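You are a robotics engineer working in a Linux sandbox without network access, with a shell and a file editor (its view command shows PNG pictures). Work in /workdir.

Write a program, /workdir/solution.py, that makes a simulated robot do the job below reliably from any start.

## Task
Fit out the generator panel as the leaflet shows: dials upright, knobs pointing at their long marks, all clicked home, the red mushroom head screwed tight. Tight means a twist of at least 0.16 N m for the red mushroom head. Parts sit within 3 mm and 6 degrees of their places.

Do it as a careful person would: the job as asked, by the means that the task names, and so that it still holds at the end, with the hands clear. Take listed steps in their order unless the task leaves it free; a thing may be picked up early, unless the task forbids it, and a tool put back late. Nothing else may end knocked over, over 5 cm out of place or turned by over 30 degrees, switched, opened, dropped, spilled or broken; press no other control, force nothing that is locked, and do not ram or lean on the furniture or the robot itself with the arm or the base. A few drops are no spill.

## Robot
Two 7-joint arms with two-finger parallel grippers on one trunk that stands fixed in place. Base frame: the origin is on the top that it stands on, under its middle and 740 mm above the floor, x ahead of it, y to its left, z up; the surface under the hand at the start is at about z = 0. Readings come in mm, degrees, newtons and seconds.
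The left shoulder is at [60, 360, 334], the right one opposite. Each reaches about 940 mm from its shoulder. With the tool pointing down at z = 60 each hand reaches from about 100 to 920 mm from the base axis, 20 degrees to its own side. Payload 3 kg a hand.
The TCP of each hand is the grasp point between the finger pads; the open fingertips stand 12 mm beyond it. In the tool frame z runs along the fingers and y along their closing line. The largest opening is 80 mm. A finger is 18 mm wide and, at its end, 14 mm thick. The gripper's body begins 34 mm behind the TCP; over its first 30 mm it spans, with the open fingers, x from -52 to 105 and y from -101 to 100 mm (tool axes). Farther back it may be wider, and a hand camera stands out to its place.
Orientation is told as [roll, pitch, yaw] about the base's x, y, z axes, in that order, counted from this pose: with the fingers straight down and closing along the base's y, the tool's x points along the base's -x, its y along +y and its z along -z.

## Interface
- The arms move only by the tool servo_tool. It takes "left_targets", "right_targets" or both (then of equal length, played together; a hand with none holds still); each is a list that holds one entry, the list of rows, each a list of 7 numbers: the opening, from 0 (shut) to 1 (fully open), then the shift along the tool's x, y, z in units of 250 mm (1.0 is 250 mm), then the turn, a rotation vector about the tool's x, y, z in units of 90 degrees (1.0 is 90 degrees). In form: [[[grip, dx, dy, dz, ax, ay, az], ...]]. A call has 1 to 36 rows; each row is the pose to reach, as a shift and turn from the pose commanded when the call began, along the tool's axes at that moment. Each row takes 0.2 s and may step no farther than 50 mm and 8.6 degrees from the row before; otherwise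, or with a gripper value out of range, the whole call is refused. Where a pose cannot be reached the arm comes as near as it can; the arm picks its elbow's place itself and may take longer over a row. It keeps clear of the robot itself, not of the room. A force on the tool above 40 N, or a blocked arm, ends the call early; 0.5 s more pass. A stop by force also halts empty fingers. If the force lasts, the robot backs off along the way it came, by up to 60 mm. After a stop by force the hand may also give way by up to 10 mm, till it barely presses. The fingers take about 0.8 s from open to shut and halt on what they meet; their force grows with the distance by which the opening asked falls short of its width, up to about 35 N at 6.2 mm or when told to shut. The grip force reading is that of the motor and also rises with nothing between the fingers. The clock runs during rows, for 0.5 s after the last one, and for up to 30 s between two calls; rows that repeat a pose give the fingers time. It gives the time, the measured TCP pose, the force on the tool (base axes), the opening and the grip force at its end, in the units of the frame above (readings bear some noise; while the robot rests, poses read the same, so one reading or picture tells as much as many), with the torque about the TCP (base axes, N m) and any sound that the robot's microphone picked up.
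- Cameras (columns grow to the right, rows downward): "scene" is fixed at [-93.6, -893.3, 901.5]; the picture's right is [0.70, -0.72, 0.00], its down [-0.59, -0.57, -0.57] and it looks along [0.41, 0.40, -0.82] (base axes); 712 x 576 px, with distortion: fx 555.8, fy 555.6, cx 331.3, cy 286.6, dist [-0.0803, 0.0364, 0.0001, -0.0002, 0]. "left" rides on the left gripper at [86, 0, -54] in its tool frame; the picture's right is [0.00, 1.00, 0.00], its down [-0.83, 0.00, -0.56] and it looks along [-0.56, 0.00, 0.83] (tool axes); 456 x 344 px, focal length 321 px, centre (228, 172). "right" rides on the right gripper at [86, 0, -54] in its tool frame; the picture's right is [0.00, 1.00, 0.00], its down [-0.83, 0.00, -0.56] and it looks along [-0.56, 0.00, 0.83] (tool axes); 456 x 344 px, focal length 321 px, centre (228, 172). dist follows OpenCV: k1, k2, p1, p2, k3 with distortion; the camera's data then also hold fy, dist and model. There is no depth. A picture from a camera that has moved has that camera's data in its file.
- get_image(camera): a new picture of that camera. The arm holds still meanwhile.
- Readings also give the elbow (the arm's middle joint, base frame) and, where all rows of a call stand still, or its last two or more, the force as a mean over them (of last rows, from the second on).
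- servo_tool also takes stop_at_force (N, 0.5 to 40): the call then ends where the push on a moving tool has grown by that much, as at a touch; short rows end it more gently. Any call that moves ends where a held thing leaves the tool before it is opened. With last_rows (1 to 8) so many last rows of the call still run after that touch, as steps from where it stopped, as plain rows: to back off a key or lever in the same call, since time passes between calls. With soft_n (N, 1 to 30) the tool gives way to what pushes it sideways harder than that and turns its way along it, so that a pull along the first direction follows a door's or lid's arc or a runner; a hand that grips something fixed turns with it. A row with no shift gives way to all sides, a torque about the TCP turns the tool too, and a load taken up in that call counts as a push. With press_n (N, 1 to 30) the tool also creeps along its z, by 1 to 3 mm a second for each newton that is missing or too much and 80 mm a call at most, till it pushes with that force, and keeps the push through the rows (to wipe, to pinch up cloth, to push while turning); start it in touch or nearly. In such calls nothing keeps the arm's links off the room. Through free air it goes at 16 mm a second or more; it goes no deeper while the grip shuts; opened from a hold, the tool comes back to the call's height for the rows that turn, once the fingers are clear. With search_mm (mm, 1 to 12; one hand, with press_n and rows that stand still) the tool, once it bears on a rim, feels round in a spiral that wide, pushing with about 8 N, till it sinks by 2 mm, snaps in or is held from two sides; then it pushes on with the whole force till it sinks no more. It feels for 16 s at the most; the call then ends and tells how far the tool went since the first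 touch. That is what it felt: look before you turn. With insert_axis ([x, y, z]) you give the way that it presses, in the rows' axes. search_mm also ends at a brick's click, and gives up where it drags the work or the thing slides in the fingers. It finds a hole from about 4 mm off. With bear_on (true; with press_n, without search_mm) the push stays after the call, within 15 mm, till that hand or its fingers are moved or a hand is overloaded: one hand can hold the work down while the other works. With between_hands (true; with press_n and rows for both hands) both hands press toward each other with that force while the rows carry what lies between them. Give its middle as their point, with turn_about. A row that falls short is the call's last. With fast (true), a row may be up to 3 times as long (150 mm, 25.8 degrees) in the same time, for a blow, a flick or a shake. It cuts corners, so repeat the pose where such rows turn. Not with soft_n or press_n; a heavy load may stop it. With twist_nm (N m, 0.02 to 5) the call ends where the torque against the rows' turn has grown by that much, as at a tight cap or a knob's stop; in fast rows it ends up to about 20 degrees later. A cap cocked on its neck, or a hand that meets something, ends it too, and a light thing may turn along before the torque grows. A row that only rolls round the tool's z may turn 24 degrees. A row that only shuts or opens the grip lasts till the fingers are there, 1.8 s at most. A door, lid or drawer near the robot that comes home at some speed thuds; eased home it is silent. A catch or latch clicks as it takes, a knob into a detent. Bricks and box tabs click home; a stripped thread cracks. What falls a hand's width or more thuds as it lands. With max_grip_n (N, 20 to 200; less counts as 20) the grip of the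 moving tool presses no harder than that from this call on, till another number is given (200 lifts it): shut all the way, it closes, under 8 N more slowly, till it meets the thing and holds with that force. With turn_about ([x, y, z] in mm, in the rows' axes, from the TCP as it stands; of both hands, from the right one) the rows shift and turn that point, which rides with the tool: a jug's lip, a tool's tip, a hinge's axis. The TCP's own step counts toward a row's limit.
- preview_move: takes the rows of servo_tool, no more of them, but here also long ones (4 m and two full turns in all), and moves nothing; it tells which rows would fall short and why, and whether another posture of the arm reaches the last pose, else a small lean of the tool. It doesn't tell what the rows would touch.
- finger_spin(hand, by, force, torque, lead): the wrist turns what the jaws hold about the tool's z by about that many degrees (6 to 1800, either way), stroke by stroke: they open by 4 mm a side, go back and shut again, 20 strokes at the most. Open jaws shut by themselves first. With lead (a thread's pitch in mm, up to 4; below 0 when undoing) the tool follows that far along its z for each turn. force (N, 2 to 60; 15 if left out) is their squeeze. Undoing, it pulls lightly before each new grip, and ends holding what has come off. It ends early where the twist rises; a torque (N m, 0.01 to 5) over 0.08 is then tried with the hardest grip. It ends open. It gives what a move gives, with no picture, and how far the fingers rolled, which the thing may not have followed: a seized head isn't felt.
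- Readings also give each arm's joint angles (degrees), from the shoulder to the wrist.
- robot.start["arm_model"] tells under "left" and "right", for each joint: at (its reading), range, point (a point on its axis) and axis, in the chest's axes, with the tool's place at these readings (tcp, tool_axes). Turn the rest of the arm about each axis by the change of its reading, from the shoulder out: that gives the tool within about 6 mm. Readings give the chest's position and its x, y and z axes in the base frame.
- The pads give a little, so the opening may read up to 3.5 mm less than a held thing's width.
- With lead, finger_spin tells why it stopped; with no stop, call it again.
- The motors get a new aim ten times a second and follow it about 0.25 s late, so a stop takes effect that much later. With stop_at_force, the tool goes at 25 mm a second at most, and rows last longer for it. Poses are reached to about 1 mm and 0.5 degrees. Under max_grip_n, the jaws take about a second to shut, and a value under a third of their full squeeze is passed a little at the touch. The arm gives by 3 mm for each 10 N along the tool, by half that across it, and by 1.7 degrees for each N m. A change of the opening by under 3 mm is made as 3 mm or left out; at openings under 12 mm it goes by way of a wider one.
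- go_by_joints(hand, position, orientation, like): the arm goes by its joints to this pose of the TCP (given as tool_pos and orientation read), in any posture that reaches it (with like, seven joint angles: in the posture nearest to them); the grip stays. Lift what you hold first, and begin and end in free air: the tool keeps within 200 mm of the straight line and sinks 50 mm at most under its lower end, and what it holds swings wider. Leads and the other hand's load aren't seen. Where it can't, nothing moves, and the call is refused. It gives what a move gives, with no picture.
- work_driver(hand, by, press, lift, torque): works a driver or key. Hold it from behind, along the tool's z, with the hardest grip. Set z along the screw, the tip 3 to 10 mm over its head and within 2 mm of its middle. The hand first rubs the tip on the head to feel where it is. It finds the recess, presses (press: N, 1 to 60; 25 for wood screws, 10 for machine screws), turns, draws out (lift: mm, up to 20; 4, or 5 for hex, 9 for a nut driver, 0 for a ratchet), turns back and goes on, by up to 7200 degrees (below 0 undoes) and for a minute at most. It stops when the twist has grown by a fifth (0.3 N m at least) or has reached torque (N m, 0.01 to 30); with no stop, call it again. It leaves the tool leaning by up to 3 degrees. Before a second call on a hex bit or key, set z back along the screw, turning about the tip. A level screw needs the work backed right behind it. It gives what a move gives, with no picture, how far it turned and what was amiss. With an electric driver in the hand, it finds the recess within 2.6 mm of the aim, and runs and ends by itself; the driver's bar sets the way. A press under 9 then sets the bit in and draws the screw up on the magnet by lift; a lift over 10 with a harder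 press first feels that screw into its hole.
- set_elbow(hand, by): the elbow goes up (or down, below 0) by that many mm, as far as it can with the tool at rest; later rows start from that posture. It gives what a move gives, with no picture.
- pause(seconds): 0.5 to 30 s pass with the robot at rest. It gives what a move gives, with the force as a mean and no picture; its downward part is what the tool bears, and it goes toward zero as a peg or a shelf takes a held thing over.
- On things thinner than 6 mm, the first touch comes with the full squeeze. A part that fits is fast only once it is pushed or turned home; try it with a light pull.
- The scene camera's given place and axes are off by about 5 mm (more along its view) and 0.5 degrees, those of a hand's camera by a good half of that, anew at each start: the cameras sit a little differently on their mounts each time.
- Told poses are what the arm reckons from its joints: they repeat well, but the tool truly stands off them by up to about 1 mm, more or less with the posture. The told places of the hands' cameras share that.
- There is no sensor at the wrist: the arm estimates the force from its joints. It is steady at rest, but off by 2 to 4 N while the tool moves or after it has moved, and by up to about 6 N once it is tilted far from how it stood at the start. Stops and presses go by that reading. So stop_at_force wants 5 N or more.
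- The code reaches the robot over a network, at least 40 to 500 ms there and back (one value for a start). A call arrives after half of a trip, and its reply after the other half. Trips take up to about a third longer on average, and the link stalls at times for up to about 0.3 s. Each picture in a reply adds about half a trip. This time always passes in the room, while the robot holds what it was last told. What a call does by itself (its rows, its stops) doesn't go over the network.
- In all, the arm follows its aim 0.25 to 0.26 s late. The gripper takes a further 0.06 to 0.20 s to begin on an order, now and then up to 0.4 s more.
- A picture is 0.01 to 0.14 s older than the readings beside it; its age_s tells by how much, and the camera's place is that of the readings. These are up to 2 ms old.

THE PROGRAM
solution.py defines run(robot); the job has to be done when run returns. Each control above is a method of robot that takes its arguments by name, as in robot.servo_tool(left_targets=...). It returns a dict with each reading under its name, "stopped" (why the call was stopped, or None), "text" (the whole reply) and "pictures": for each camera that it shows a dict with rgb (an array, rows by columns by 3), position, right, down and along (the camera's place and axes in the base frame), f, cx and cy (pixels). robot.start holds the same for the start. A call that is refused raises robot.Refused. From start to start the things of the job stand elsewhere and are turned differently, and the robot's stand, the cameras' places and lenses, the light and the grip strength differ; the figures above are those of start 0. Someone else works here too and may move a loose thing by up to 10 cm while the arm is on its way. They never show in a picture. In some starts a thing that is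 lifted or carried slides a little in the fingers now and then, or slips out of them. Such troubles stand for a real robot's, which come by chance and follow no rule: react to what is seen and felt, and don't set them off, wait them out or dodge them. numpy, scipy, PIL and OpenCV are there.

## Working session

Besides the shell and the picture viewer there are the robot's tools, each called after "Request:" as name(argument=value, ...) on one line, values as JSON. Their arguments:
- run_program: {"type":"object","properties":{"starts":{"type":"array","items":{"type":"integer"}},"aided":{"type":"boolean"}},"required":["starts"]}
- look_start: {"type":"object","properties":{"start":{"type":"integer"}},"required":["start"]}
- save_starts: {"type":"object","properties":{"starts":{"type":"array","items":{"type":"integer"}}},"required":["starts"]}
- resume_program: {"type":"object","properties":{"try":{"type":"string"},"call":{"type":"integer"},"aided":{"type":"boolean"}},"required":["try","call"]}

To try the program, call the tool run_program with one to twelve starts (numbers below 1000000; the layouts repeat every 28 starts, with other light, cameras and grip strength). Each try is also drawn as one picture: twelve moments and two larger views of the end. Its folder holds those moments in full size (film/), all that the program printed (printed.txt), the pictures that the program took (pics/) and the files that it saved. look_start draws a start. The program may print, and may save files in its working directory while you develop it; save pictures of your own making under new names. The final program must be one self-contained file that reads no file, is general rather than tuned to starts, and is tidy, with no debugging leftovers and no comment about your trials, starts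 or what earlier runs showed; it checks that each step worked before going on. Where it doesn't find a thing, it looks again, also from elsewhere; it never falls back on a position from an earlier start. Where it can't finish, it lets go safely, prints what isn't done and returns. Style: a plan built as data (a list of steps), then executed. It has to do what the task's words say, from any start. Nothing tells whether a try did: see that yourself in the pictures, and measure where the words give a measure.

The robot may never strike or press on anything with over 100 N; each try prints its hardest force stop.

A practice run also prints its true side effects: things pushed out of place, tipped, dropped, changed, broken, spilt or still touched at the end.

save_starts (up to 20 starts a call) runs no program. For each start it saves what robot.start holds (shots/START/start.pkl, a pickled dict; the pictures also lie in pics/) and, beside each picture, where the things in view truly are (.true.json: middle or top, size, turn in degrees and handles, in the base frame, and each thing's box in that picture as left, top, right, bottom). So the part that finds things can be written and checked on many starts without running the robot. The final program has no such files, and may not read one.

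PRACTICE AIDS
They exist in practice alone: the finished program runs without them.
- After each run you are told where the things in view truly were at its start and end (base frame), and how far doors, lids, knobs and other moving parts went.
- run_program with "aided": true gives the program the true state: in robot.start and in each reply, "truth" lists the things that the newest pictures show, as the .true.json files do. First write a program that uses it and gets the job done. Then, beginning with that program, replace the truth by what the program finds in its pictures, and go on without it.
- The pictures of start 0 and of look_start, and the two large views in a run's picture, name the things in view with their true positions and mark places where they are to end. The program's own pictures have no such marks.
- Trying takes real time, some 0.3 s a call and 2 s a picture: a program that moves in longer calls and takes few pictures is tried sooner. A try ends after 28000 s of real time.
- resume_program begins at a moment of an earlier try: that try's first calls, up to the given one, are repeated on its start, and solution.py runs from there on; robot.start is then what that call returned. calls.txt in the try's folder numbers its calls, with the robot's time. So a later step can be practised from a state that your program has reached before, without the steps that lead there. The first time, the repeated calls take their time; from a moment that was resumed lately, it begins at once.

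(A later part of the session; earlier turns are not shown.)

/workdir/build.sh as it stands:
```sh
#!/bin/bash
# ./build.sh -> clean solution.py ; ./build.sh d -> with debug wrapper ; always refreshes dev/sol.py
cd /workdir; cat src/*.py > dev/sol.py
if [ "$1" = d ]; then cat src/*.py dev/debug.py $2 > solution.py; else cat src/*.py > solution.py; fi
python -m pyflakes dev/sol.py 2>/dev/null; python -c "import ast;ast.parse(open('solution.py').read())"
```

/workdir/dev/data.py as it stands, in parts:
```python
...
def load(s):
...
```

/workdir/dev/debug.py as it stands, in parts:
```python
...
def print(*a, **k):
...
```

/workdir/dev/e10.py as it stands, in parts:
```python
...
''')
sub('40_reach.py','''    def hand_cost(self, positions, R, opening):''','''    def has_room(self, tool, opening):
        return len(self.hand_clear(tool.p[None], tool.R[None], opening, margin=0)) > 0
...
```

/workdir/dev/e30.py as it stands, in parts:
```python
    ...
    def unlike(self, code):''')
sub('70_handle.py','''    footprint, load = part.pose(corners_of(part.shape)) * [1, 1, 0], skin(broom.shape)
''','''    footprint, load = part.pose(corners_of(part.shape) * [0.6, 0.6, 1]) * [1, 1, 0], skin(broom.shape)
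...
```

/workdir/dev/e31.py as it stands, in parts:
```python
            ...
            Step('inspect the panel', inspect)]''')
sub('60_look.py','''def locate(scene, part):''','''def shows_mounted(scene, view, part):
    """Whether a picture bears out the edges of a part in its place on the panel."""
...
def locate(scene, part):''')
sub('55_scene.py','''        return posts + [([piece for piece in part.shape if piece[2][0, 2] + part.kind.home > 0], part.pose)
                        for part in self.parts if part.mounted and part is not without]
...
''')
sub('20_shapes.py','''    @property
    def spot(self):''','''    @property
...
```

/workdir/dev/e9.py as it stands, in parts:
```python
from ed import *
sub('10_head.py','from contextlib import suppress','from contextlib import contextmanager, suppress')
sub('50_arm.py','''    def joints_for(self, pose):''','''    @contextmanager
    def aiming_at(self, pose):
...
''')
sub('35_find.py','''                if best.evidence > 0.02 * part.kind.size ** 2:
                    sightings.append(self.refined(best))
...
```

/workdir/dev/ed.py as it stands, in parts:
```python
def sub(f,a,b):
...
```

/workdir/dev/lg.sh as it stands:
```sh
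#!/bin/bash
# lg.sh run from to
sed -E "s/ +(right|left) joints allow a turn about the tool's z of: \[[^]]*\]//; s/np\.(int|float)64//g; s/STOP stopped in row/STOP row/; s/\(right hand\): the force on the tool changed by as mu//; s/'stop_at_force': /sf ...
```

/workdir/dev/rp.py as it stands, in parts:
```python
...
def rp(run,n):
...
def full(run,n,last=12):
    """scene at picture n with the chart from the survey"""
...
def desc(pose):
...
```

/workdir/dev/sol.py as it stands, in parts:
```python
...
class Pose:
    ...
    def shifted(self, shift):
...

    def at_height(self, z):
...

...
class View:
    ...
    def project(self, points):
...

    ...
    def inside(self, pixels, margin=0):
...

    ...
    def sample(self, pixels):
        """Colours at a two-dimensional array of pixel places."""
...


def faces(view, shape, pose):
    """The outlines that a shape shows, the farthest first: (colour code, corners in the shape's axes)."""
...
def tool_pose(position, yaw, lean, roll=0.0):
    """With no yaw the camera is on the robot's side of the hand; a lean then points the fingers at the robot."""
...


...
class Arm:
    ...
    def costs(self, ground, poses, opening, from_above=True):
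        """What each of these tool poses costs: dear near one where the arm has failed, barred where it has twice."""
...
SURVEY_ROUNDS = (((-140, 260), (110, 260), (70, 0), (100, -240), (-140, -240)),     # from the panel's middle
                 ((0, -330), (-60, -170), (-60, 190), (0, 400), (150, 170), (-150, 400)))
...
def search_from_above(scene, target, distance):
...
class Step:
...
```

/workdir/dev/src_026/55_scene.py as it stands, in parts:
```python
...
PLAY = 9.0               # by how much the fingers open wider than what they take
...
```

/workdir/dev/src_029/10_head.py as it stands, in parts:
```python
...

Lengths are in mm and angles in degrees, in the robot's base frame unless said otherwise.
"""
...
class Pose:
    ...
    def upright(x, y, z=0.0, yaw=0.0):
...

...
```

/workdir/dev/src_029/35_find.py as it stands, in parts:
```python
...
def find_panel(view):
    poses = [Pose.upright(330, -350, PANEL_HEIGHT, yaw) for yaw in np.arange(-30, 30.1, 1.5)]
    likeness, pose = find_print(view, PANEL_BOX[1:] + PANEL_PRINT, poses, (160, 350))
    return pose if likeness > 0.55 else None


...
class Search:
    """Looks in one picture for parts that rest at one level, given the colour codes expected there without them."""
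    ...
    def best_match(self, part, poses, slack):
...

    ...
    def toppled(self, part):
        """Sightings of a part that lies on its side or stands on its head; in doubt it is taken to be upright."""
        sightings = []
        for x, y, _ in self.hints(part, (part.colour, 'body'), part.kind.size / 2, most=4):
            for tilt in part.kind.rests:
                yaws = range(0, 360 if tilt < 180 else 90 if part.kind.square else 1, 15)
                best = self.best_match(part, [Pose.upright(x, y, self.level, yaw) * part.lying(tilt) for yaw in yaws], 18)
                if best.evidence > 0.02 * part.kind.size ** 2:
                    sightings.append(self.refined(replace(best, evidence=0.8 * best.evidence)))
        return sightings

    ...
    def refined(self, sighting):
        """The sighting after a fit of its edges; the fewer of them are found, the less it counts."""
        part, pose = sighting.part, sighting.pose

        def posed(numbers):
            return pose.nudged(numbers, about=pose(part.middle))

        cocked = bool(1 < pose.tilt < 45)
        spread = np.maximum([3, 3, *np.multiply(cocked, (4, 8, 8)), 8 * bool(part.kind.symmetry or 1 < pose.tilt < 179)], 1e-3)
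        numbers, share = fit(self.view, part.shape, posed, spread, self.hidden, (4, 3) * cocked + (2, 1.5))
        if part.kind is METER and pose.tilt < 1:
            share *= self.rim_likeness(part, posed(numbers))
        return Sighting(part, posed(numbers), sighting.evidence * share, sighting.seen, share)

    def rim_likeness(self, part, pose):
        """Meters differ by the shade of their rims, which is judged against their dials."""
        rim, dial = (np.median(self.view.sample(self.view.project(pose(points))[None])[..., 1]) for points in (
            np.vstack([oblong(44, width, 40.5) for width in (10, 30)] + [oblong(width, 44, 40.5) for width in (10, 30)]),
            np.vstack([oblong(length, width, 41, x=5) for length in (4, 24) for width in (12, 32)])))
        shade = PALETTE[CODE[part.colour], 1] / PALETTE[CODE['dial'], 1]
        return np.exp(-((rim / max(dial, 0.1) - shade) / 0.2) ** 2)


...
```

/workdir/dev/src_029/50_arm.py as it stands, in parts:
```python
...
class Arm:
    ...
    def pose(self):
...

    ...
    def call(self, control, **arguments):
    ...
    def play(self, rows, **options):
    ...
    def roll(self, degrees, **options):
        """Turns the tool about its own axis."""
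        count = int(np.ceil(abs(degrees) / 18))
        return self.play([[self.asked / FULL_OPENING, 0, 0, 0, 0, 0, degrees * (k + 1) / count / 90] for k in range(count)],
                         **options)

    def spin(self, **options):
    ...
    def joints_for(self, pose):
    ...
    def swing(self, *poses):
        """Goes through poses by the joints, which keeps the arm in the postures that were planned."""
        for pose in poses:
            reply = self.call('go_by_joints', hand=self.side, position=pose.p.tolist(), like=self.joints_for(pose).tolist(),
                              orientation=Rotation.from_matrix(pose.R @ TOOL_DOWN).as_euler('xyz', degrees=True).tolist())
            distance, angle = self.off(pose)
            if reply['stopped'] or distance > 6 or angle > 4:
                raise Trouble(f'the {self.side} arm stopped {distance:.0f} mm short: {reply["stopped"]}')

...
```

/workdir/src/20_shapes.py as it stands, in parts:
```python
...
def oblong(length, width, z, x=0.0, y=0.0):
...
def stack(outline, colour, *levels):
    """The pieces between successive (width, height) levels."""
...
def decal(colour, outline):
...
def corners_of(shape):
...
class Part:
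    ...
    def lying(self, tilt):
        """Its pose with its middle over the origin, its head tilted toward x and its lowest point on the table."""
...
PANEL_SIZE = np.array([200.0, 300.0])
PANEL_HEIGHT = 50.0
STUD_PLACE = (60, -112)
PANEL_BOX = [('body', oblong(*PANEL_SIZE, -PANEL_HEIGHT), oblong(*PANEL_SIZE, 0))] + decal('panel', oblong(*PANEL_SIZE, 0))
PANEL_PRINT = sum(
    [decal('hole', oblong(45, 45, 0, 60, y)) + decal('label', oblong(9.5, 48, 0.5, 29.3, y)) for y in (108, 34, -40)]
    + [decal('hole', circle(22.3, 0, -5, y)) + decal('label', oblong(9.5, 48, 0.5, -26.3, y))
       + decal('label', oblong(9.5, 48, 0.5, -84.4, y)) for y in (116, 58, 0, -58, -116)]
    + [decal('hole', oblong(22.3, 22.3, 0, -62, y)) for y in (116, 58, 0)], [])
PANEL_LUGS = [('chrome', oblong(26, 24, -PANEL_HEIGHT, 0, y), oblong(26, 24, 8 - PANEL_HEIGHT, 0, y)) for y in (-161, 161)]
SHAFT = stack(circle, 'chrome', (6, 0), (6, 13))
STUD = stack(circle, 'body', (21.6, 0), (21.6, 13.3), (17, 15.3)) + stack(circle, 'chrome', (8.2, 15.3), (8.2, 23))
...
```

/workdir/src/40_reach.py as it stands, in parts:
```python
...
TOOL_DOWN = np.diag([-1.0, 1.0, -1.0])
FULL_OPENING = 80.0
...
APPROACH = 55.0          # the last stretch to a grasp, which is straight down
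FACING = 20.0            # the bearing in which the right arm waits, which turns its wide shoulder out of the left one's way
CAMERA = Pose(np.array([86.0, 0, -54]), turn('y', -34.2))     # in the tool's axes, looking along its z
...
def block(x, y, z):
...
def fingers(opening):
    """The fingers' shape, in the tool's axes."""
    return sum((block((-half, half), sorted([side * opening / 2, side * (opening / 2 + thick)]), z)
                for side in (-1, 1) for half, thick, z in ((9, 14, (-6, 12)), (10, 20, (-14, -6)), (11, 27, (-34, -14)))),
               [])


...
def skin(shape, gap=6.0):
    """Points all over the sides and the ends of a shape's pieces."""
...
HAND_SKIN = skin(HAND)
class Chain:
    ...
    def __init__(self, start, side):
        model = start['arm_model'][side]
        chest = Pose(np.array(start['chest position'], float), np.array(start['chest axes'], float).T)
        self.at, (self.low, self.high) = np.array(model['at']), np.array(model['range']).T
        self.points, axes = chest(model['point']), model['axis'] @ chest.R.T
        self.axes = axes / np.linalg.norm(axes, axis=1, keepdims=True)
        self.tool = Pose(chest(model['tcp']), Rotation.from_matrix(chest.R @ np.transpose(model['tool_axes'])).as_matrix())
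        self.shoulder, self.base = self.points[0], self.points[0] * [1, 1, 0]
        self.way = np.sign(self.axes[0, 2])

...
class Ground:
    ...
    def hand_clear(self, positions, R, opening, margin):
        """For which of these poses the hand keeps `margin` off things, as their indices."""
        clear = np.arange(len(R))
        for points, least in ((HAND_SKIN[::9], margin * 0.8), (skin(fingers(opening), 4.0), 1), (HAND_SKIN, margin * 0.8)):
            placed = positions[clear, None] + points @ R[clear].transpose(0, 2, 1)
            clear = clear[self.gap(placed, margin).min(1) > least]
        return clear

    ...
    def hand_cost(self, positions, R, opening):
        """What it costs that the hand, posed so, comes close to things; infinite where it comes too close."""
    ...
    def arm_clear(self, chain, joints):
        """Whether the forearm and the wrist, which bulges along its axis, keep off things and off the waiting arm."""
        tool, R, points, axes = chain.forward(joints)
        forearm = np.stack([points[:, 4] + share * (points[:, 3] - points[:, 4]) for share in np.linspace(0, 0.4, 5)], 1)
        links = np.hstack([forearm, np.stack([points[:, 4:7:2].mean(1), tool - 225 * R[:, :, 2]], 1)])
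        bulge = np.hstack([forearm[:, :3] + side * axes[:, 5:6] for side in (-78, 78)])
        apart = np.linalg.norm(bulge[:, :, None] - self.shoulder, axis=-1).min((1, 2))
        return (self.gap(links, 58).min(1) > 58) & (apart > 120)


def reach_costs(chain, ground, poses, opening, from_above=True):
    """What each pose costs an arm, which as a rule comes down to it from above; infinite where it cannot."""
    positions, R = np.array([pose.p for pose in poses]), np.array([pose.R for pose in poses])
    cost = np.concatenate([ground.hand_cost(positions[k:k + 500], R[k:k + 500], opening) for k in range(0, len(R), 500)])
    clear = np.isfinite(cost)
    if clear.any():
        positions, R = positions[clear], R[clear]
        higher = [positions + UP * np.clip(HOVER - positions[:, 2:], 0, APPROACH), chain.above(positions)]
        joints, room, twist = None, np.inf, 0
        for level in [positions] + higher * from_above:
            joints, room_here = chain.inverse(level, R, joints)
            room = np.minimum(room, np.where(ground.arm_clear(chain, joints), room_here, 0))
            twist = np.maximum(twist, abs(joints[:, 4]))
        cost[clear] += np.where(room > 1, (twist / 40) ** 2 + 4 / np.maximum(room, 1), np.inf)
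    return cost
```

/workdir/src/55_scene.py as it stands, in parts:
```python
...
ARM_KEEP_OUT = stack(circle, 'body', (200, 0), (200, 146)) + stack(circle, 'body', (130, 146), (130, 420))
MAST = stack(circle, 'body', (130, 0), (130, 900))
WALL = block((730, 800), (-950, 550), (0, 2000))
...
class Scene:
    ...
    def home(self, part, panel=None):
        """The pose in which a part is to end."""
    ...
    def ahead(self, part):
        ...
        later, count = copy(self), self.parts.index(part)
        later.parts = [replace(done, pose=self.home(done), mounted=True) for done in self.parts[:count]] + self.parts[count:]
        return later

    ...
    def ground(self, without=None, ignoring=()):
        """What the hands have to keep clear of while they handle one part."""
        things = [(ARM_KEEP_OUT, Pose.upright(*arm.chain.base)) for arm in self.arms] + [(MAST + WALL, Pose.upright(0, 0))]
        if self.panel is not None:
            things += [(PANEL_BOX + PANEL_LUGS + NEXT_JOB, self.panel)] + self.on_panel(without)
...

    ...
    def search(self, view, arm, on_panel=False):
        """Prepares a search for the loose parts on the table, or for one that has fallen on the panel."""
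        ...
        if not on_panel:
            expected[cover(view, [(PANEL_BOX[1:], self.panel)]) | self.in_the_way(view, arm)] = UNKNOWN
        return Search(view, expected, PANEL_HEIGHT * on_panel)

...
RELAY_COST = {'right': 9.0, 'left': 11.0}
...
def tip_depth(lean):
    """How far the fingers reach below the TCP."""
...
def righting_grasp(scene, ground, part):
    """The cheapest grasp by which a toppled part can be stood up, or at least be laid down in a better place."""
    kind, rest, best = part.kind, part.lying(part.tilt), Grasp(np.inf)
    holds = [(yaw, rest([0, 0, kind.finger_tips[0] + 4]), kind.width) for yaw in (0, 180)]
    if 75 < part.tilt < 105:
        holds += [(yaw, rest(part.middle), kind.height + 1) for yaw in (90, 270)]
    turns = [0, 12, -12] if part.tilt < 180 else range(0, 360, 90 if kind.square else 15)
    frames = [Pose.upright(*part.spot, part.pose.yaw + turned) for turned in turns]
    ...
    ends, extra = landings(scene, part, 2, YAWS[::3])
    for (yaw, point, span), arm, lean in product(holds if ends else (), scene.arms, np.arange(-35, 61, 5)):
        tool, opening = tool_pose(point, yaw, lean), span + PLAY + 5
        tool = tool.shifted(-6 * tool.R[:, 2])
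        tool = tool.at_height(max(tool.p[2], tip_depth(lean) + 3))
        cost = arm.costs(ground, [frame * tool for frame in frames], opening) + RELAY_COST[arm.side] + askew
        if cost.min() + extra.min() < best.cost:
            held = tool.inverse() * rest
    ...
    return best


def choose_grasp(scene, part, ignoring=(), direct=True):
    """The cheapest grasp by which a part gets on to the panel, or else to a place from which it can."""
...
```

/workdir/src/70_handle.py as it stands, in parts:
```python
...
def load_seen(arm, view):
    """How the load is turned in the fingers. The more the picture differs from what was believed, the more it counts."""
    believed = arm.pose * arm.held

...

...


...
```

```bash
cd /workdir; for r in runs/022* runs/023* runs/026* runs/029* runs/030*; do grep -H -B1 "PRINT.*slipped" $r/log.txt | grep -v PRINT | sed 's/runs.//; s/.log.txt//' | cut -c1-120; done; cat dev/w10.py; cat dev/drop.py
```

```text
022_start1-[150  602s]    r go_by [323.4 -82.4 159.7] y45.0 l45.2 r0.1 w0.0 F [-0.1 -0.6 -3.3]   
022_start13-[ 36  129s]    r go_by [ 390.9 -343.   159.9] y-0.3 l20.1 r0.1 w0.0 F [1.1 0.5 0. ]   
--
022_start13-[274  942s]    r go_by [ 281.1 -455.5  160. ] y-0.3 l35.1 r-0.2 w0.0 F [ 0.6 -0.9  1.4]   stops so far: 1, t
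022_start8-[298 1026s]    r go_by [ 280.6 -455.4  160.6] y0.1 l29.9 r0.1 w0.0 F [-0.3 -3.5  1.8]   
026_start49-[ 71  204s]    r go_by [ 357.4 -125.7  160.2] y45.3 l15.2 r-0.2 w0.0 F [-0.2 -1.4  2.1]   
--
026_start49-[129  369s]    r servo [ 358.2 -129.4   96.6] y60.5 l9.6 r-0.2 w0.0 F [-0.4 -0.4  2. ]  STOP stopped in row 
029_start54-[ 33  130s]    r servo_tool REFUSED the black meter slipped out of the fingers
029_start55-[ 33  131s]    r servo_tool REFUSED the black meter slipped out of the fingers
--
029_start55-[ 78  296s]    r servo_tool REFUSED the white meter slipped out of the fingers
029_start77-[261  879s]    r servo_tool REFUSED the black button slipped out of the fingers
030_start122-[ 34  129s]    r go_by_joints REFUSED the black meter slipped out of the fingers
030_start124-[298  903s]    r go_by_joints REFUSED the black button slipped out of the fingers
from p3 import *
rng=np.random.default_rng(int(sys.argv[1]))
for s in map(int,sys.argv[2:]):
    sc=scene_of(s)
    for k,p in enumerate(sc.parts):
        if p.kind in(LAMP,BUTTON,MUSHROOM) and rng.random()<.35:
            p0=p.pose;g=sc.ground(p)
            for _ in range(50):
                yaw=rng.uniform(0,360);t=p.kind.rests[0]
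                pose=Pose.upright(*(p0.p[:2]+rng.normal(0,8,2)),0,yaw)*Pose.upright(30,0)*p.lying(t)
                if g.gap(pose(corners_of(p.shape))*[1,1,0],1).min()==0: break
            p.pose,p.tilt=pose,t;t0=time.time();G=choose_grasp(sc,p);msg=''
            if not G.arm:
                msg='FAIL'
                for o in sc.loose():
                    if o is not p and np.linalg.norm(o.spot-p.spot)<130 and choose_grasp(sc,p,[o]).arm: msg='after '+o.name;break
            print(s,p.name,p.spot.round()[:2],'panel y',sc.panel.p[1],'yaw %.0f'%yaw,'%.1f'%G.cost,G.arm and (G.arm.side,desc(p.pose*G.tool),G.span),msg,'%.0fs'%(time.time()-t0),flush=True)
            p.tilt=0
        p.pose=sc.home(p);p.mounted=True

def fake_slip(arm):
    part=arm.part; arm.part=None; arm.set_opening(arm.span+12); arm.set_opening(0); arm.part=part; _log('FAKE SLIP',part.name); arm.move(arm.pose)
_mp=make_plan
_cd=come_down
_todo={}
def come_down(arm,tool,height):
    how=_todo.pop(arm.part.name,None) if arm.part and tool.p[2]>55 and height!=12 else None
    if how=='own': fake_slip(arm)
    if how=='low':
        _cd(arm,tool,height); fake_slip(arm)
    if how=='aside':
        c=_D['scene'].panel.p; d=(c-arm.pose.p)*[1,1,0]; d=d/max(np.linalg.norm(d),1)*35+[0,20,0]
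        arm.move(arm.pose.shifted(d)); fake_slip(arm)
    _cd(arm,tool,height)
def make_plan(scene):
    plan=_mp(scene)[:4]
    def go(scene):
        P={p.name:p for p in scene.parts}
        key=int(abs(scene.arms[0].robot.start['left_tool_pos'][0]*10))
        rng=np.random.default_rng(key)
        names=['grey meter','yellow collar','red mushroom head',rng.choice(['white lamp','green lamp','red lamp']),rng.choice(['green button','black button']),'black knob']
        for n in names: _todo[n]=rng.choice(['own','low','aside','aside'])
        _todo.pop('yellow collar') if rng.random()<.6 else 0
        _log('TODO',_todo)
        for n in names:
            try: fit_part(scene,P[n])
            except GiveUp as e: print('X',n,e)
        withdraw(scene)
    return plan+[Step('go',go)]
```

```bash
cd /workdir/dev; cat > e32.py <<'E'
from ed import *
sub('55_scene.py','''    """The cheapest grasp by which a toppled part can be stood up, or at least be laid down in a better place."""
''','''    """The cheapest grasp by which a toppled part can be stood up, or at least be laid down in a better place.

    Where it lies close to other things, it can be taken by the upper part of its flat faces.
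    """
''')
sub('55_scene.py','''    holds = [(yaw, rest([0, 0, kind.finger_tips[0] + 4]), kind.width) for yaw in (0, 180)]
    if 75 < part.tilt < 105:
        holds += [(yaw, rest(part.middle), kind.height + 1) for yaw in (90, 270)]
''','''    lifts = (0, 5, 10) if 75 < part.tilt < 105 else (0,)
    holds = [(yaw, rest([0, 0, kind.finger_tips[0] + 4]), kind.width, lift)
             for lift in (lifts if kind.square else (0,)) for yaw in (0, 180)]
    if 75 < part.tilt < 105:
        holds += [(yaw, rest(part.middle), kind.height + 1, lift) for lift in lifts for yaw in (90, 270)]
''')
sub('55_scene.py','''    for (yaw, point, span), arm, lean in product(holds if ends else (), scene.arms, np.arange(-35, 61, 5)):
        tool, opening = tool_pose(point, yaw, lean), span + PLAY + 5
        tool = tool.shifted(-6 * tool.R[:, 2])
        tool = tool.at_height(max(tool.p[2], tip_depth(lean) + 3))
        cost = arm.costs(ground, [frame * tool for frame in frames], opening) + RELAY_COST[arm.side] + askew
''','''    for (yaw, point, span, lift), arm, lean in product(holds if ends else (), scene.arms, np.arange(-35, 61, 5)):
        tool, opening = tool_pose(point, yaw, lean), span + PLAY + 5
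        tool = tool.shifted(-6 * tool.R[:, 2])
        tool = tool.at_height(max(tool.p[2], tip_depth(lean) + 3) + lift)
        cost = arm.costs(ground, [frame * tool for frame in frames], opening) + RELAY_COST[arm.side] + askew + 3 * lift
''')
E
python3 e32.py; cd ..; ./build.sh d; cd dev; cat > y5.py <<'E'
from rp import *
import time
sc,a,v,T=full('030_start124',49)
part=sc.parts[12];part.tilt=82;t=time.time()
G=choose_grasp(sc,part);print(G.cost,G.arm.side,desc(part.pose*G.tool),G.span,time.time()-t)
E
python3 y5.py; (python3 w10.py 1 0 2 4 6 8 10 12 14 16 18 20 22 > /tmp/a1.txt & python3 w10.py 2 1 3 5 7 9 11 13 15 17 19 21 23 > /tmp/a2.txt; wait); cat /tmp/a1.txt /tmp/a2.txt | wc -l; grep -h "FAIL\|after" /tmp/a1.txt /tmp/a2.txt
```

```text
71.96285698775836 right y-34 l15 r0 z79 39 3.5869669914245605
79
4 black button [ 195. -482.] panel y -350.0 yaw 301 inf None FAIL 2s
12 red mushroom head [ 347. -245.] panel y -450.0 yaw 208 inf None FAIL 1s
5 red lamp [ 399. -539.] panel y -350.0 yaw 181 inf None after green button 6s
23 red lamp [ 191. -575.] panel y -450.0 yaw 93 inf None FAIL 6s
```

```bash
cd /workdir/dev; cat > mkres.py <<'E'
"""mkres.py RUN PIC part -> res.py : state of the scene at a picture, for resume_program"""
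import sys,pickle,glob,numpy as np
run,n,name=sys.argv[1],int(sys.argv[2]),sys.argv[3]
d=pickle.load(open(f'/workdir/runs/{run}/p{n:03d}.pkl','rb'));d0=pickle.load(open(f'/workdir/runs/{run}/p013.pkl','rb'))
L=lambda x:None if x is None else (x[0].tolist(),x[1].tolist())
st=pickle.load(open('/workdir/shots/0/start.pkl','rb'))
open('res.py','w').write(f'''
_mp=make_plan
def make_plan(scene):
    plan=_mp(scene)
    P=lambda x:None if x is None else Pose(np.array(x[0]),np.array(x[1]))
    scene.panel,scene.leaflet=P({L(d['panel'])}),P({L(d['leaflet'])})
    S={ {k:(L(v[0]),bool(v[1]),bool(v[2])) for k,v in d['parts'].items()} }
    for p in scene.parts: p.pose,p.mounted,p.lost=P(S[p.name][0]),*S[p.name][1:]
    r=scene.arms[0];r.mount,r.white,r.calibrated=np.array({d['mount'].tolist()}),np.array({np.array(d['white']).tolist()}),True
    scene.table=[a.chain.base for a in scene.arms]+list(scene.panel(PANEL_BOX[0][1]))+[np.array(x) for x in { [v[0][0].tolist() for v in d0['parts'].values() if v[0] is not None] }]
    def chart(scene):
        for spot in SURVEY_ROUNDS[0]: search_from_above(scene,scene.panel([*spot,0]),400)
    return [Step('chart',chart)]+[s for s in plan if s.name=='fit the {name}']+plan[-1:]
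''')
E
python3 mkres.py 030_start124 47 "black button"; cd ..; ./build.sh d dev/res.py; sed -n '296,301p' runs/030_start124/calls.txt | cut -c1-150
```

```text
296 658.4 s servo_tool
297 660.5 s servo_tool
298 663.0 s go_by_joints
299 664.3 s servo_tool
300 665.8 s go_by_joints
301 665.9 s get_image
```

Request:
resume_program(try="030_start124", call=300, aided=true)

```text
start 124: the program ran to its end; ended at 787 s after 68 calls; force stops 0; side effects: none; picture: runs/031_start124/film.png
truly, at the start (base frame, mm): yellow stop collar middle [460.0, -227.0, 5.0], turned -96.0 degrees; black panel meter middle [166.0, -263.0, 21.0], turned -86.0 degrees; grey panel meter middle [452.0, -147.0, 21.0], turned -104.0 degrees; white panel meter middle [350.0, -153.0, 21.0], turned -115.0 degrees; white pilot lamp middle [490.0, -675.0, 19.0], turned -125.0 degrees; yellow pilot lamp middle [250.0, -654.0, 19.0], turned -116.0 degrees; green pilot lamp middle [203.0, -719.0, 19.0], turned -105.0 degrees; blue pilot lamp middle [346.0, -717.0, 19.0], turned -102.0 degrees; red pilot lamp middle [289.0, -722.0, 19.0], turned -91.0 degrees; square green pushbutton middle [361.0, -653.0, 19.0], turned -85.0 degrees; square red pushbutton middle [484.0, -748.0, 19.0], turned -89.0 degrees; square black pushbutton middle [188.0, -660.0, 19.0], turned -104.0 degrees; black pointer knob middle [307.0, -225.0, 10.0], turned -124.0 degrees; red mushroom head middle [369.0, -228.0, 13.0], turned -80.0 degrees; teal caddy middle [333.0, 25.0, 14.0], turned -90.0 degrees; swab tube middle [433.0, 180.0, 40.0], turned -90.0 degrees
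truly, at the end (base frame, mm): yellow stop collar middle [391.0, -562.0, 55.0], turned 1.0 degrees; black panel meter middle [390.0, -342.0, 41.0], turned -90.0 degrees; grey panel meter middle [390.0, -416.0, 41.0], turned -90.0 degrees; white panel meter middle [390.0, -490.0, 41.0], turned -90.0 degrees; white pilot lamp middle [325.0, -334.0, 45.0], turned -80.0 degrees; yellow pilot lamp middle [325.0, -392.0, 45.0], turned -64.0 degrees; green pilot lamp middle [325.0, -450.0, 45.0], turned -53.0 degrees; blue pilot lamp middle [325.0, -508.0, 45.0], turned -56.0 degrees; red pilot lamp middle [325.0, -566.0, 45.0], turned -62.0 degrees; square green pushbutton middle [268.0, -334.0, 45.0], turned 0.0 degrees; square red pushbutton middle [268.0, -392.0, 45.0], turned -90.0 degrees; square black pushbutton middle [268.0, -450.0, 45.0], turned -90.0 degrees; black pointer knob middle [307.0, -225.0, 10.0], turned -124.0 degrees; blue pointer knob middle [164.0, -255.0, 10.0], turned -99.0 degrees; red mushroom head middle [390.0, -562.0, 78.0], turned -150.0 degrees; leaflet middle [620.0, -377.0, 133.0], turned -88.0 degrees
```

```bash
cd /workdir; dev/lg.sh 031_start124 10 70 170 | grep "plan_grasp\|review\|PRINT\|HELD\|MOVED\|LOCATE\|snap" | cut -c1-170; python3 - <<'E'
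import ast,re
src=open('/workdir/dev/sol.py').read()
tree=ast.parse(src)
names=[]
for n in ast.walk(tree):
    if isinstance(n,(ast.FunctionDef,ast.ClassDef)): names.append(n.name)
for n in tree.body:
    if isinstance(n,ast.Assign):
        names+= [t.id for t in n.targets if isinstance(t,ast.Name)]
    if isinstance(n,(ast.Import,ast.ImportFrom)): names+=[a.asname or a.name for a in n.names]
for n in sorted(set(names)):
    if len(re.findall(r'\b'+re.escape(n)+r'\b',src))<2 and not n.startswith('__'): print('unused',n)
for i,l in enumerate(src.split('\n')):
    if len(l)>120: print(i+1,len(l),l.strip()[:70])
E
```

```text
[ 10   23s] LOCATE black button
[ 12   28s] review black knob (0.1s)
[ 12   29s] review black knob; black button err [ 1.5 -0.3 -0.1] yaw 0.1 tilt 82.0/82 foot 60.3/47.0 (0.8s)
[ 12   33s] plan_grasp black button cost 72.0 right [ 305.7 -484.2   78.7] y-34.9 l15.0 r0.0 RELAY tilt 82
[ 16   43s] review black button err [ 1.4 -0.1 -0.1] yaw -0.3 tilt 82.0/82 foot 60.3/47.0 (0.0s)
[ 21   60s] review black knob (0.3s)
[ 27   78s] LOCATE black button
[ 30   85s] review black knob; black button err [ 0.3  0.2 -0.1] yaw -0.9 tilt 82.0/82 foot 10.3/-3.0 (0.6s)
[ 30   95s] plan_grasp black button cost 9.2 right [ 397.2 -170.6   20. ] y-157.9 l-25.0 r0.0 RELAY tilt 82
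[ 34  114s] review black button err [ 0.   0.  -0.1] yaw -0.2 tilt 82.0/82 foot 10.3/-3.0; black knob (0.2s)
[ 39  134s] review black knob; blue knob (0.1s)
[ 45  148s] LOCATE black button
[ 48  153s] review black knob; black button err [ 0.6 -0.2  0. ] yaw -1.0 tilt 0.0/0 foot 0.0/0.0 (0.5s)
[ 48  153s] plan_grasp black button cost 1.0 right [ 382.6 -175.2   41.4] y29.0 l30.0 r0.0 direct tilt 0
[ 52  157s] review black button err [1.2 0.1 0. ] yaw -0.1 tilt 0.0/0 foot 0.0/0.0; black knob (0.2s)
[ 60  174s] panel_seen HELD black button err [-0.3  0.2  3.4] yaw 0.1 tilt 0.1/3 foot 62.4/59.0; panel shift [ 0.8 -0.4  0.2] (0.0s)
unused run
243 123 PANEL_BOX = [('body', oblong(*PANEL_SIZE, -PANEL_HEIGHT), oblong(*PANE
249 123 PANEL_LUGS = [('chrome', oblong(26, 24, -PANEL_HEIGHT, 0, y), oblong(2
647 122 best = self.best_match(part, [Pose.upright(x, y, self.level, yaw) * pa
667 127 spread = np.maximum([3, 3, *np.multiply(cocked, (4, 8, 8)), 8 * bool(p
676 121 np.vstack([oblong(44, width, 40.5) for width in (10, 30)] + [oblong(wi
711 124 FACING = 20.0            # the bearing in which the right arm waits, w
727 122 for side in (-1, 1) for half, thick, z in ((9, 14, (-6, 12)), (10, 20,
760 123 self.tool = Pose(chest(model['tcp']), Rotation.from_matrix(chest.R @ n
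843 123 for points, least in ((HAND_SKIN[::9], margin * 0.8), (skin(fingers(op
862 121 forearm = np.stack([points[:, 4] + share * (points[:, 3] - points[:, 4
872 121 cost = np.concatenate([ground.hand_cost(positions[k:k + 500], R[k:k + 
975 124 return self.play([[self.asked / FULL_OPENING, 0, 0, 0, 0, 0, degrees *
1031 124 reply = self.call('go_by_joints', hand=self.side, position=pose.p.toli
1032 122 orientation=Rotation.from_matrix(pose.R @ TOOL_DOWN).as_euler('xyz', d
1077 125 later.parts = [replace(done, pose=self.home(done), mounted=True) for d
1095 123 things = [(ARM_KEEP_OUT, Pose.upright(*arm.chain.base)) for arm in sel
1607 121 """How the load is turned in the fingers. The more the picture differs
```

```bash
cd /workdir/dev; cp -r ../src src_031; cat > e33.py <<'E'
from ed import *
sub('10_head.py','''Lengths are in mm and angles in degrees''','''The right hand's camera finds the panel, learns its own mount from the panel's print, and finds the parts. Each part is
then looked at again from close by, picked up, lined up with its place by sight, and pushed or screwed home. A part
that the right hand cannot take in a grasp fit for mounting is first set down in a better place, by either hand; one
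that is moved, or slips, is looked for and picked up anew. The plan is at the end of the file.

Lengths are in mm and angles in degrees''')
sub('20_shapes.py','''PANEL_BOX = [('body', oblong(*PANEL_SIZE, -PANEL_HEIGHT), oblong(*PANEL_SIZE, 0))] + decal('panel', oblong(*PANEL_SIZE, 0))
''','''PANEL_TOP = decal('panel', oblong(*PANEL_SIZE, 0))
PANEL_BOX = [('body', oblong(*PANEL_SIZE, -PANEL_HEIGHT), oblong(*PANEL_SIZE, 0))] + PANEL_TOP
''')
sub('20_shapes.py','''oblong(26, 24, 8 - PANEL_HEIGHT, 0, y)) for y in (-161, 161)]''','''oblong(26, 24, 8 - PANEL_HEIGHT, 0, y))
              for y in (-161, 161)]''')
sub('35_find.py','PANEL_BOX[1:] + PANEL_PRINT','PANEL_TOP + PANEL_PRINT')
sub('55_scene.py','[(PANEL_BOX[1:], self.panel)]','[(PANEL_TOP, self.panel)]')
sub('60_look.py','list(scene.panel(PANEL_BOX[0][1]))','list(scene.panel(corners_of(PANEL_TOP)))')
sub('35_find.py','''                best = self.best_match(part, [Pose.upright(x, y, self.level, yaw) * part.lying(tilt) for yaw in yaws], 18)
''','''                poses = [Pose.upright(x, y, self.level, yaw) * part.lying(tilt) for yaw in yaws]
                best = self.best_match(part, poses, 18)
''')
sub('35_find.py','''        cocked = bool(1 < pose.tilt < 45)
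        spread = np.maximum([3, 3, *np.multiply(cocked, (4, 8, 8)), 8 * bool(part.kind.symmetry or 1 < pose.tilt < 179)], 1e-3)
''','''        cocked, turn_shows = bool(1 < pose.tilt < 45), bool(part.kind.symmetry or 1 < pose.tilt < 179)
        spread = np.maximum([3, 3, 4 * cocked, 8 * cocked, 8 * cocked, 8 * turn_shows], 1e-3)
''')
sub('35_find.py','''        rim, dial = (np.median(self.view.sample(self.view.project(pose(points))[None])[..., 1]) for points in (
            np.vstack([oblong(44, width, 40.5) for width in (10, 30)] + [oblong(width, 44, 40.5) for width in (10, 30)]),
            np.vstack([oblong(length, width, 41, x=5) for length in (4, 24) for width in (12, 32)])))
''','''        on_rim = [oblong(*size, 40.5) for size in ((44, 10), (44, 30), (10, 44), (30, 44))]
        on_dial = [oblong(length, width, 41, x=5) for length in (4, 24) for width in (12, 32)]
        rim, dial = (np.median(self.view.sample(self.view.project(pose(points)))[..., 1]) for points in (on_rim, on_dial))
'''.replace("        rim, dial = (np.median(self.view.sample(self.view.project(pose(points)))[..., 1]) for points in (on_rim, on_dial))\n",
"        rim, dial = np.median(self.view.sample(self.view.project(pose([on_rim, on_dial]).reshape(2, -1, 3)))[..., 1], 1)\n"))
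sub('40_reach.py','''# the bearing in which the right arm waits, which turns its wide shoulder out of the left one's way''','''# the bearing in which the right arm waits, with its wide shoulder out of the left one's way''')
sub('40_reach.py','''    return sum((block((-half, half), sorted([side * opening / 2, side * (opening / 2 + thick)]), z)
                for side in (-1, 1) for half, thick, z in ((9, 14, (-6, 12)), (10, 20, (-14, -6)), (11, 27, (-34, -14)))),
               [])
''','''    sections = ((9, 14, (-6, 12)), (10, 20, (-14, -6)), (11, 27, (-34, -14)))
    return sum((block((-half, half), sorted([side * opening / 2, side * (opening / 2 + thick)]), z)
                for side in (-1, 1) for half, thick, z in sections), [])
''')
sub('40_reach.py','''        self.tool = Pose(chest(model['tcp']), Rotation.from_matrix(chest.R @ np.transpose(model['tool_axes'])).as_matrix())
''','''        tool_axes = Rotation.from_matrix(chest.R @ np.transpose(model['tool_axes'])).as_matrix()
        self.tool = Pose(chest(model['tcp']), tool_axes)
''')
sub('40_reach.py','''        clear = np.arange(len(R))
        for points, least in ((HAND_SKIN[::9], margin * 0.8), (skin(fingers(opening), 4.0), 1), (HAND_SKIN, margin * 0.8)):
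''','''        clear, headroom = np.arange(len(R)), margin * 0.8
        for points, least in ((HAND_SKIN[::9], headroom), (skin(fingers(opening), 4.0), 1), (HAND_SKIN, headroom)):
''')
sub('40_reach.py','''        forearm = np.stack([points[:, 4] + share * (points[:, 3] - points[:, 4]) for share in np.linspace(0, 0.4, 5)], 1)
''','''        elbow, wrist = points[:, 3], points[:, 4]
        forearm = np.stack([wrist + share * (elbow - wrist) for share in np.linspace(0, 0.4, 5)], 1)
''')
sub('40_reach.py','''    cost = np.concatenate([ground.hand_cost(positions[k:k + 500], R[k:k + 500], opening) for k in range(0, len(R), 500)])
''','''    batches = [slice(k, k + 500) for k in range(0, len(R), 500)]
    cost = np.concatenate([ground.hand_cost(positions[batch], R[batch], opening) for batch in batches])
''')
sub('50_arm.py','''        count = int(np.ceil(abs(degrees) / 18))
        return self.play([[self.asked / FULL_OPENING, 0, 0, 0, 0, 0, degrees * (k + 1) / count / 90] for k in range(count)],
                         **options)
''','''        angles = np.linspace(0, degrees, int(np.ceil(abs(degrees) / 18)) + 1)[1:].tolist()
        return self.play([[self.asked / FULL_OPENING, 0, 0, 0, 0, 0, angle / 90] for angle in angles], **options)
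''')
sub('50_arm.py','''            reply = self.call('go_by_joints', hand=self.side, position=pose.p.tolist(), like=self.joints_for(pose).tolist(),
                              orientation=Rotation.from_matrix(pose.R @ TOOL_DOWN).as_euler('xyz', degrees=True).tolist())
''','''            orientation = Rotation.from_matrix(pose.R @ TOOL_DOWN).as_euler('xyz', degrees=True)
            reply = self.call('go_by_joints', hand=self.side, position=pose.p.tolist(),
                              orientation=orientation.tolist(), like=self.joints_for(pose).tolist())
''')
sub('55_scene.py','''        later.parts = [replace(done, pose=self.home(done), mounted=True) for done in self.parts[:count]] + self.parts[count:]
''','''        done = [replace(earlier, pose=self.home(earlier), mounted=True) for earlier in self.parts[:count]]
        later.parts = done + self.parts[count:]
''')
sub('55_scene.py','''        things = [(ARM_KEEP_OUT, Pose.upright(*arm.chain.base)) for arm in self.arms] + [(MAST + WALL, Pose.upright(0, 0))]
''','''        things = [(MAST + WALL, Pose.upright(0, 0))]
        things += [(ARM_KEEP_OUT, Pose.upright(*arm.chain.base)) for arm in self.arms]
''')
sub('70_handle.py','''    """How the load is turned in the fingers. The more the picture differs from what was believed, the more it counts."""''','''    """How the load is turned in the fingers. The more the picture differs from the belief, the more it counts."""''')
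E
python3 e33.py; cd ..; ./build.sh; awk 'length>120 {print FILENAME": "FNR" "length}' src/*.py; cd dev; cat > y6.py <<'E'
from rp import *
import importlib.util,os
os.system('cat src_031/*.py > /tmp/old_sol.py')
sp=importlib.util.spec_from_file_location('old_sol','/tmp/old_sol.py');old=importlib.util.module_from_spec(sp);sys.modules['old_sol']=old;sp.loader.exec_module(old)
sc,a,v,T=rp('030_start113',13)
for k in (8,9,10):
    s2,a2,v2,_=rp('030_start113',k);se=s2.search(v2,a2)
    for p in sc.parts[:3]:
        if v2.inside(v2.project(p.pose.p),20): print(k,p.name,se.rim_likeness(p,p.pose),old.Search.rim_likeness(se,p,p.pose))
E
python3 y6.py
```

```text
Traceback (most recent call last):
  File "/workdir/dev/y6.py", line 4, in <module>
    sp=importlib.util.spec_from_file_location('old_sol','/tmp/old_sol.py');old=importlib.util.module_from_spec(sp);sys.modules['old_sol']=old;sp.loader.exec_module(old)
                                                                                                                   ^^^
NameError: name 'sys' is not defined. Did you forget to import 'sys'?
```

```bash
cd /workdir/dev; sed -i '1i import sys' y6.py; python3 y6.py; grep -l "crack" ../runs/0[23]*/log.txt | head; cd ..; grep -n "#" solution.py | grep -v "# ------" | cut -c1-150 | head -70
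```

```text
8 black meter 0.9018048 0.9018048
8 grey meter 0.15304753 0.15304753
8 white meter 0.9773618 0.9773618
9 black meter 0.9328003 0.9328003
9 grey meter 0.9940674 0.9940674
9 white meter 0.96957666 0.96957666
80:# Colours, with the brightness of the panel's top as 1, and between which factors the light may scale them.
97:# A shape is a list of convex pieces from the foot up: (colour, lower outline, upper outline).
98:# Once a part is mounted, its x axis points to the panel's far edge.
159:    size: float          # its greatest width
161:    width: float         # where the fingers hold it
162:    finger_tips: tuple   # the height that they reach down to, and the highest at which they still hold
164:    symmetry: float      # the turn after which it looks the same; 0 if it is round
165:    entry: float         # where its foot meets the place
166:    home: float          # where its foot ends
168:    leans: tuple         # of the hand that mounts it: the least, the best, the most
169:    rests: tuple         # the tilts at which it may lie once it has toppled
170:    steady: float        # the greatest tilt from which it is sure to fall back on its foot
186:    place: tuple             # on the panel's top, from its middle: toward the far edge, toward the left
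187:    pose: Pose = None        # where it is believed to be
188:    tilt: float = 0.0        # at which it last lay
189:    lost: bool = False       # whether it has to be looked for again
190:    stayed: bool = False     # whether the last search for it found it where it was believed to be
192:    mirages: list = field(default_factory=list)     # where it seemed to be, but was not
244:# The panel, from the middle of its top.
260:# The leaflet's sheet, from the middle of its lower edge: x runs up its slope.
514:    evidence: float      # mm^2 of the picture that the part explains, weighted by how well
515:    seen: float = 0.0    # the share of the part that is in sight
516:    edges: float = 0.0   # the share of its edges that were found, which holds up in the hand's shadow too
716:PLAY = 9.0               # by how much the fingers open wider than what they take
717:HOVER = 160.0            # the height at which the hands travel
718:APPROACH = 55.0          # the last stretch to a grasp, which is straight down
719:FACING = 20.0            # the bearing in which the right arm waits, with its wide shoulder out of the left one's way
720:CAMERA = Pose(np.array([86.0, 0, -54]), turn('y', -34.2))     # in the tool's axes, looking along its z
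819:    MARGINS = ((1, 14.0), (3, 4.0), (6, 1.0), (9, 0.0))     # a gap in mm, and the cost of having no wider one
923:        self.part, self.held = None, None     # what the hand holds, and its pose in the tool's axes
924:        self.span = 0.0                       # how wide that is between the fingers
925:        self.failures = []                    # tool poses that the arm did not get to
1069:NEXT_JOB = block((-150, 400), (590, 1100), (0, 60)) + block((-150, 400), (770, 1100), (0, 260))     # from the panel
1077:        self.bare = np.zeros(Ground.CELLS, bool)        # seen as bare table
1078:        self.clutter = np.zeros(Ground.CELLS, bool)     # seen under something that is not part of the job
1079:        self.table = []                                 # points that are sure to be on the table
1220:    tool: Pose = None        # in the part's axes, before the fingers shut
1221:    held: Pose = None        # the part in the tool's axes, once they have
1222:    span: float = 0.0        # of the part between the fingers
1224:    direct: bool = False     # whether the part goes on to the panel in this grasp
1357:PARKING = {'left': (320, 200, 560, 30), 'right': (244, 89, 760, FACING)}            # from each arm's base, and yaw
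1359:CALIBRATION_VIEWS = ((270, 25, 60), (270, 34, 0), (270, 25, -60), (200, 8, 0))      # distance, lean, yaw
1360:SURVEY_ROUNDS = (((-140, 260), (110, 260), (70, 0), (100, -240), (-140, -240)),     # from the panel's middle
1606:FIRST_TURN = 120.0       # by which a thread is started before the fingers first let go
1894:    vital: bool = False      # nothing can go on without it
```

```bash
cd /workdir; ./build.sh; grep -c "DEBUG\|pickle\|open(" solution.py; md5sum solution.py; cp -r src dev/src_032
```

```text
0
6cecf37743e767b3377836f2224617ba  solution.py
```

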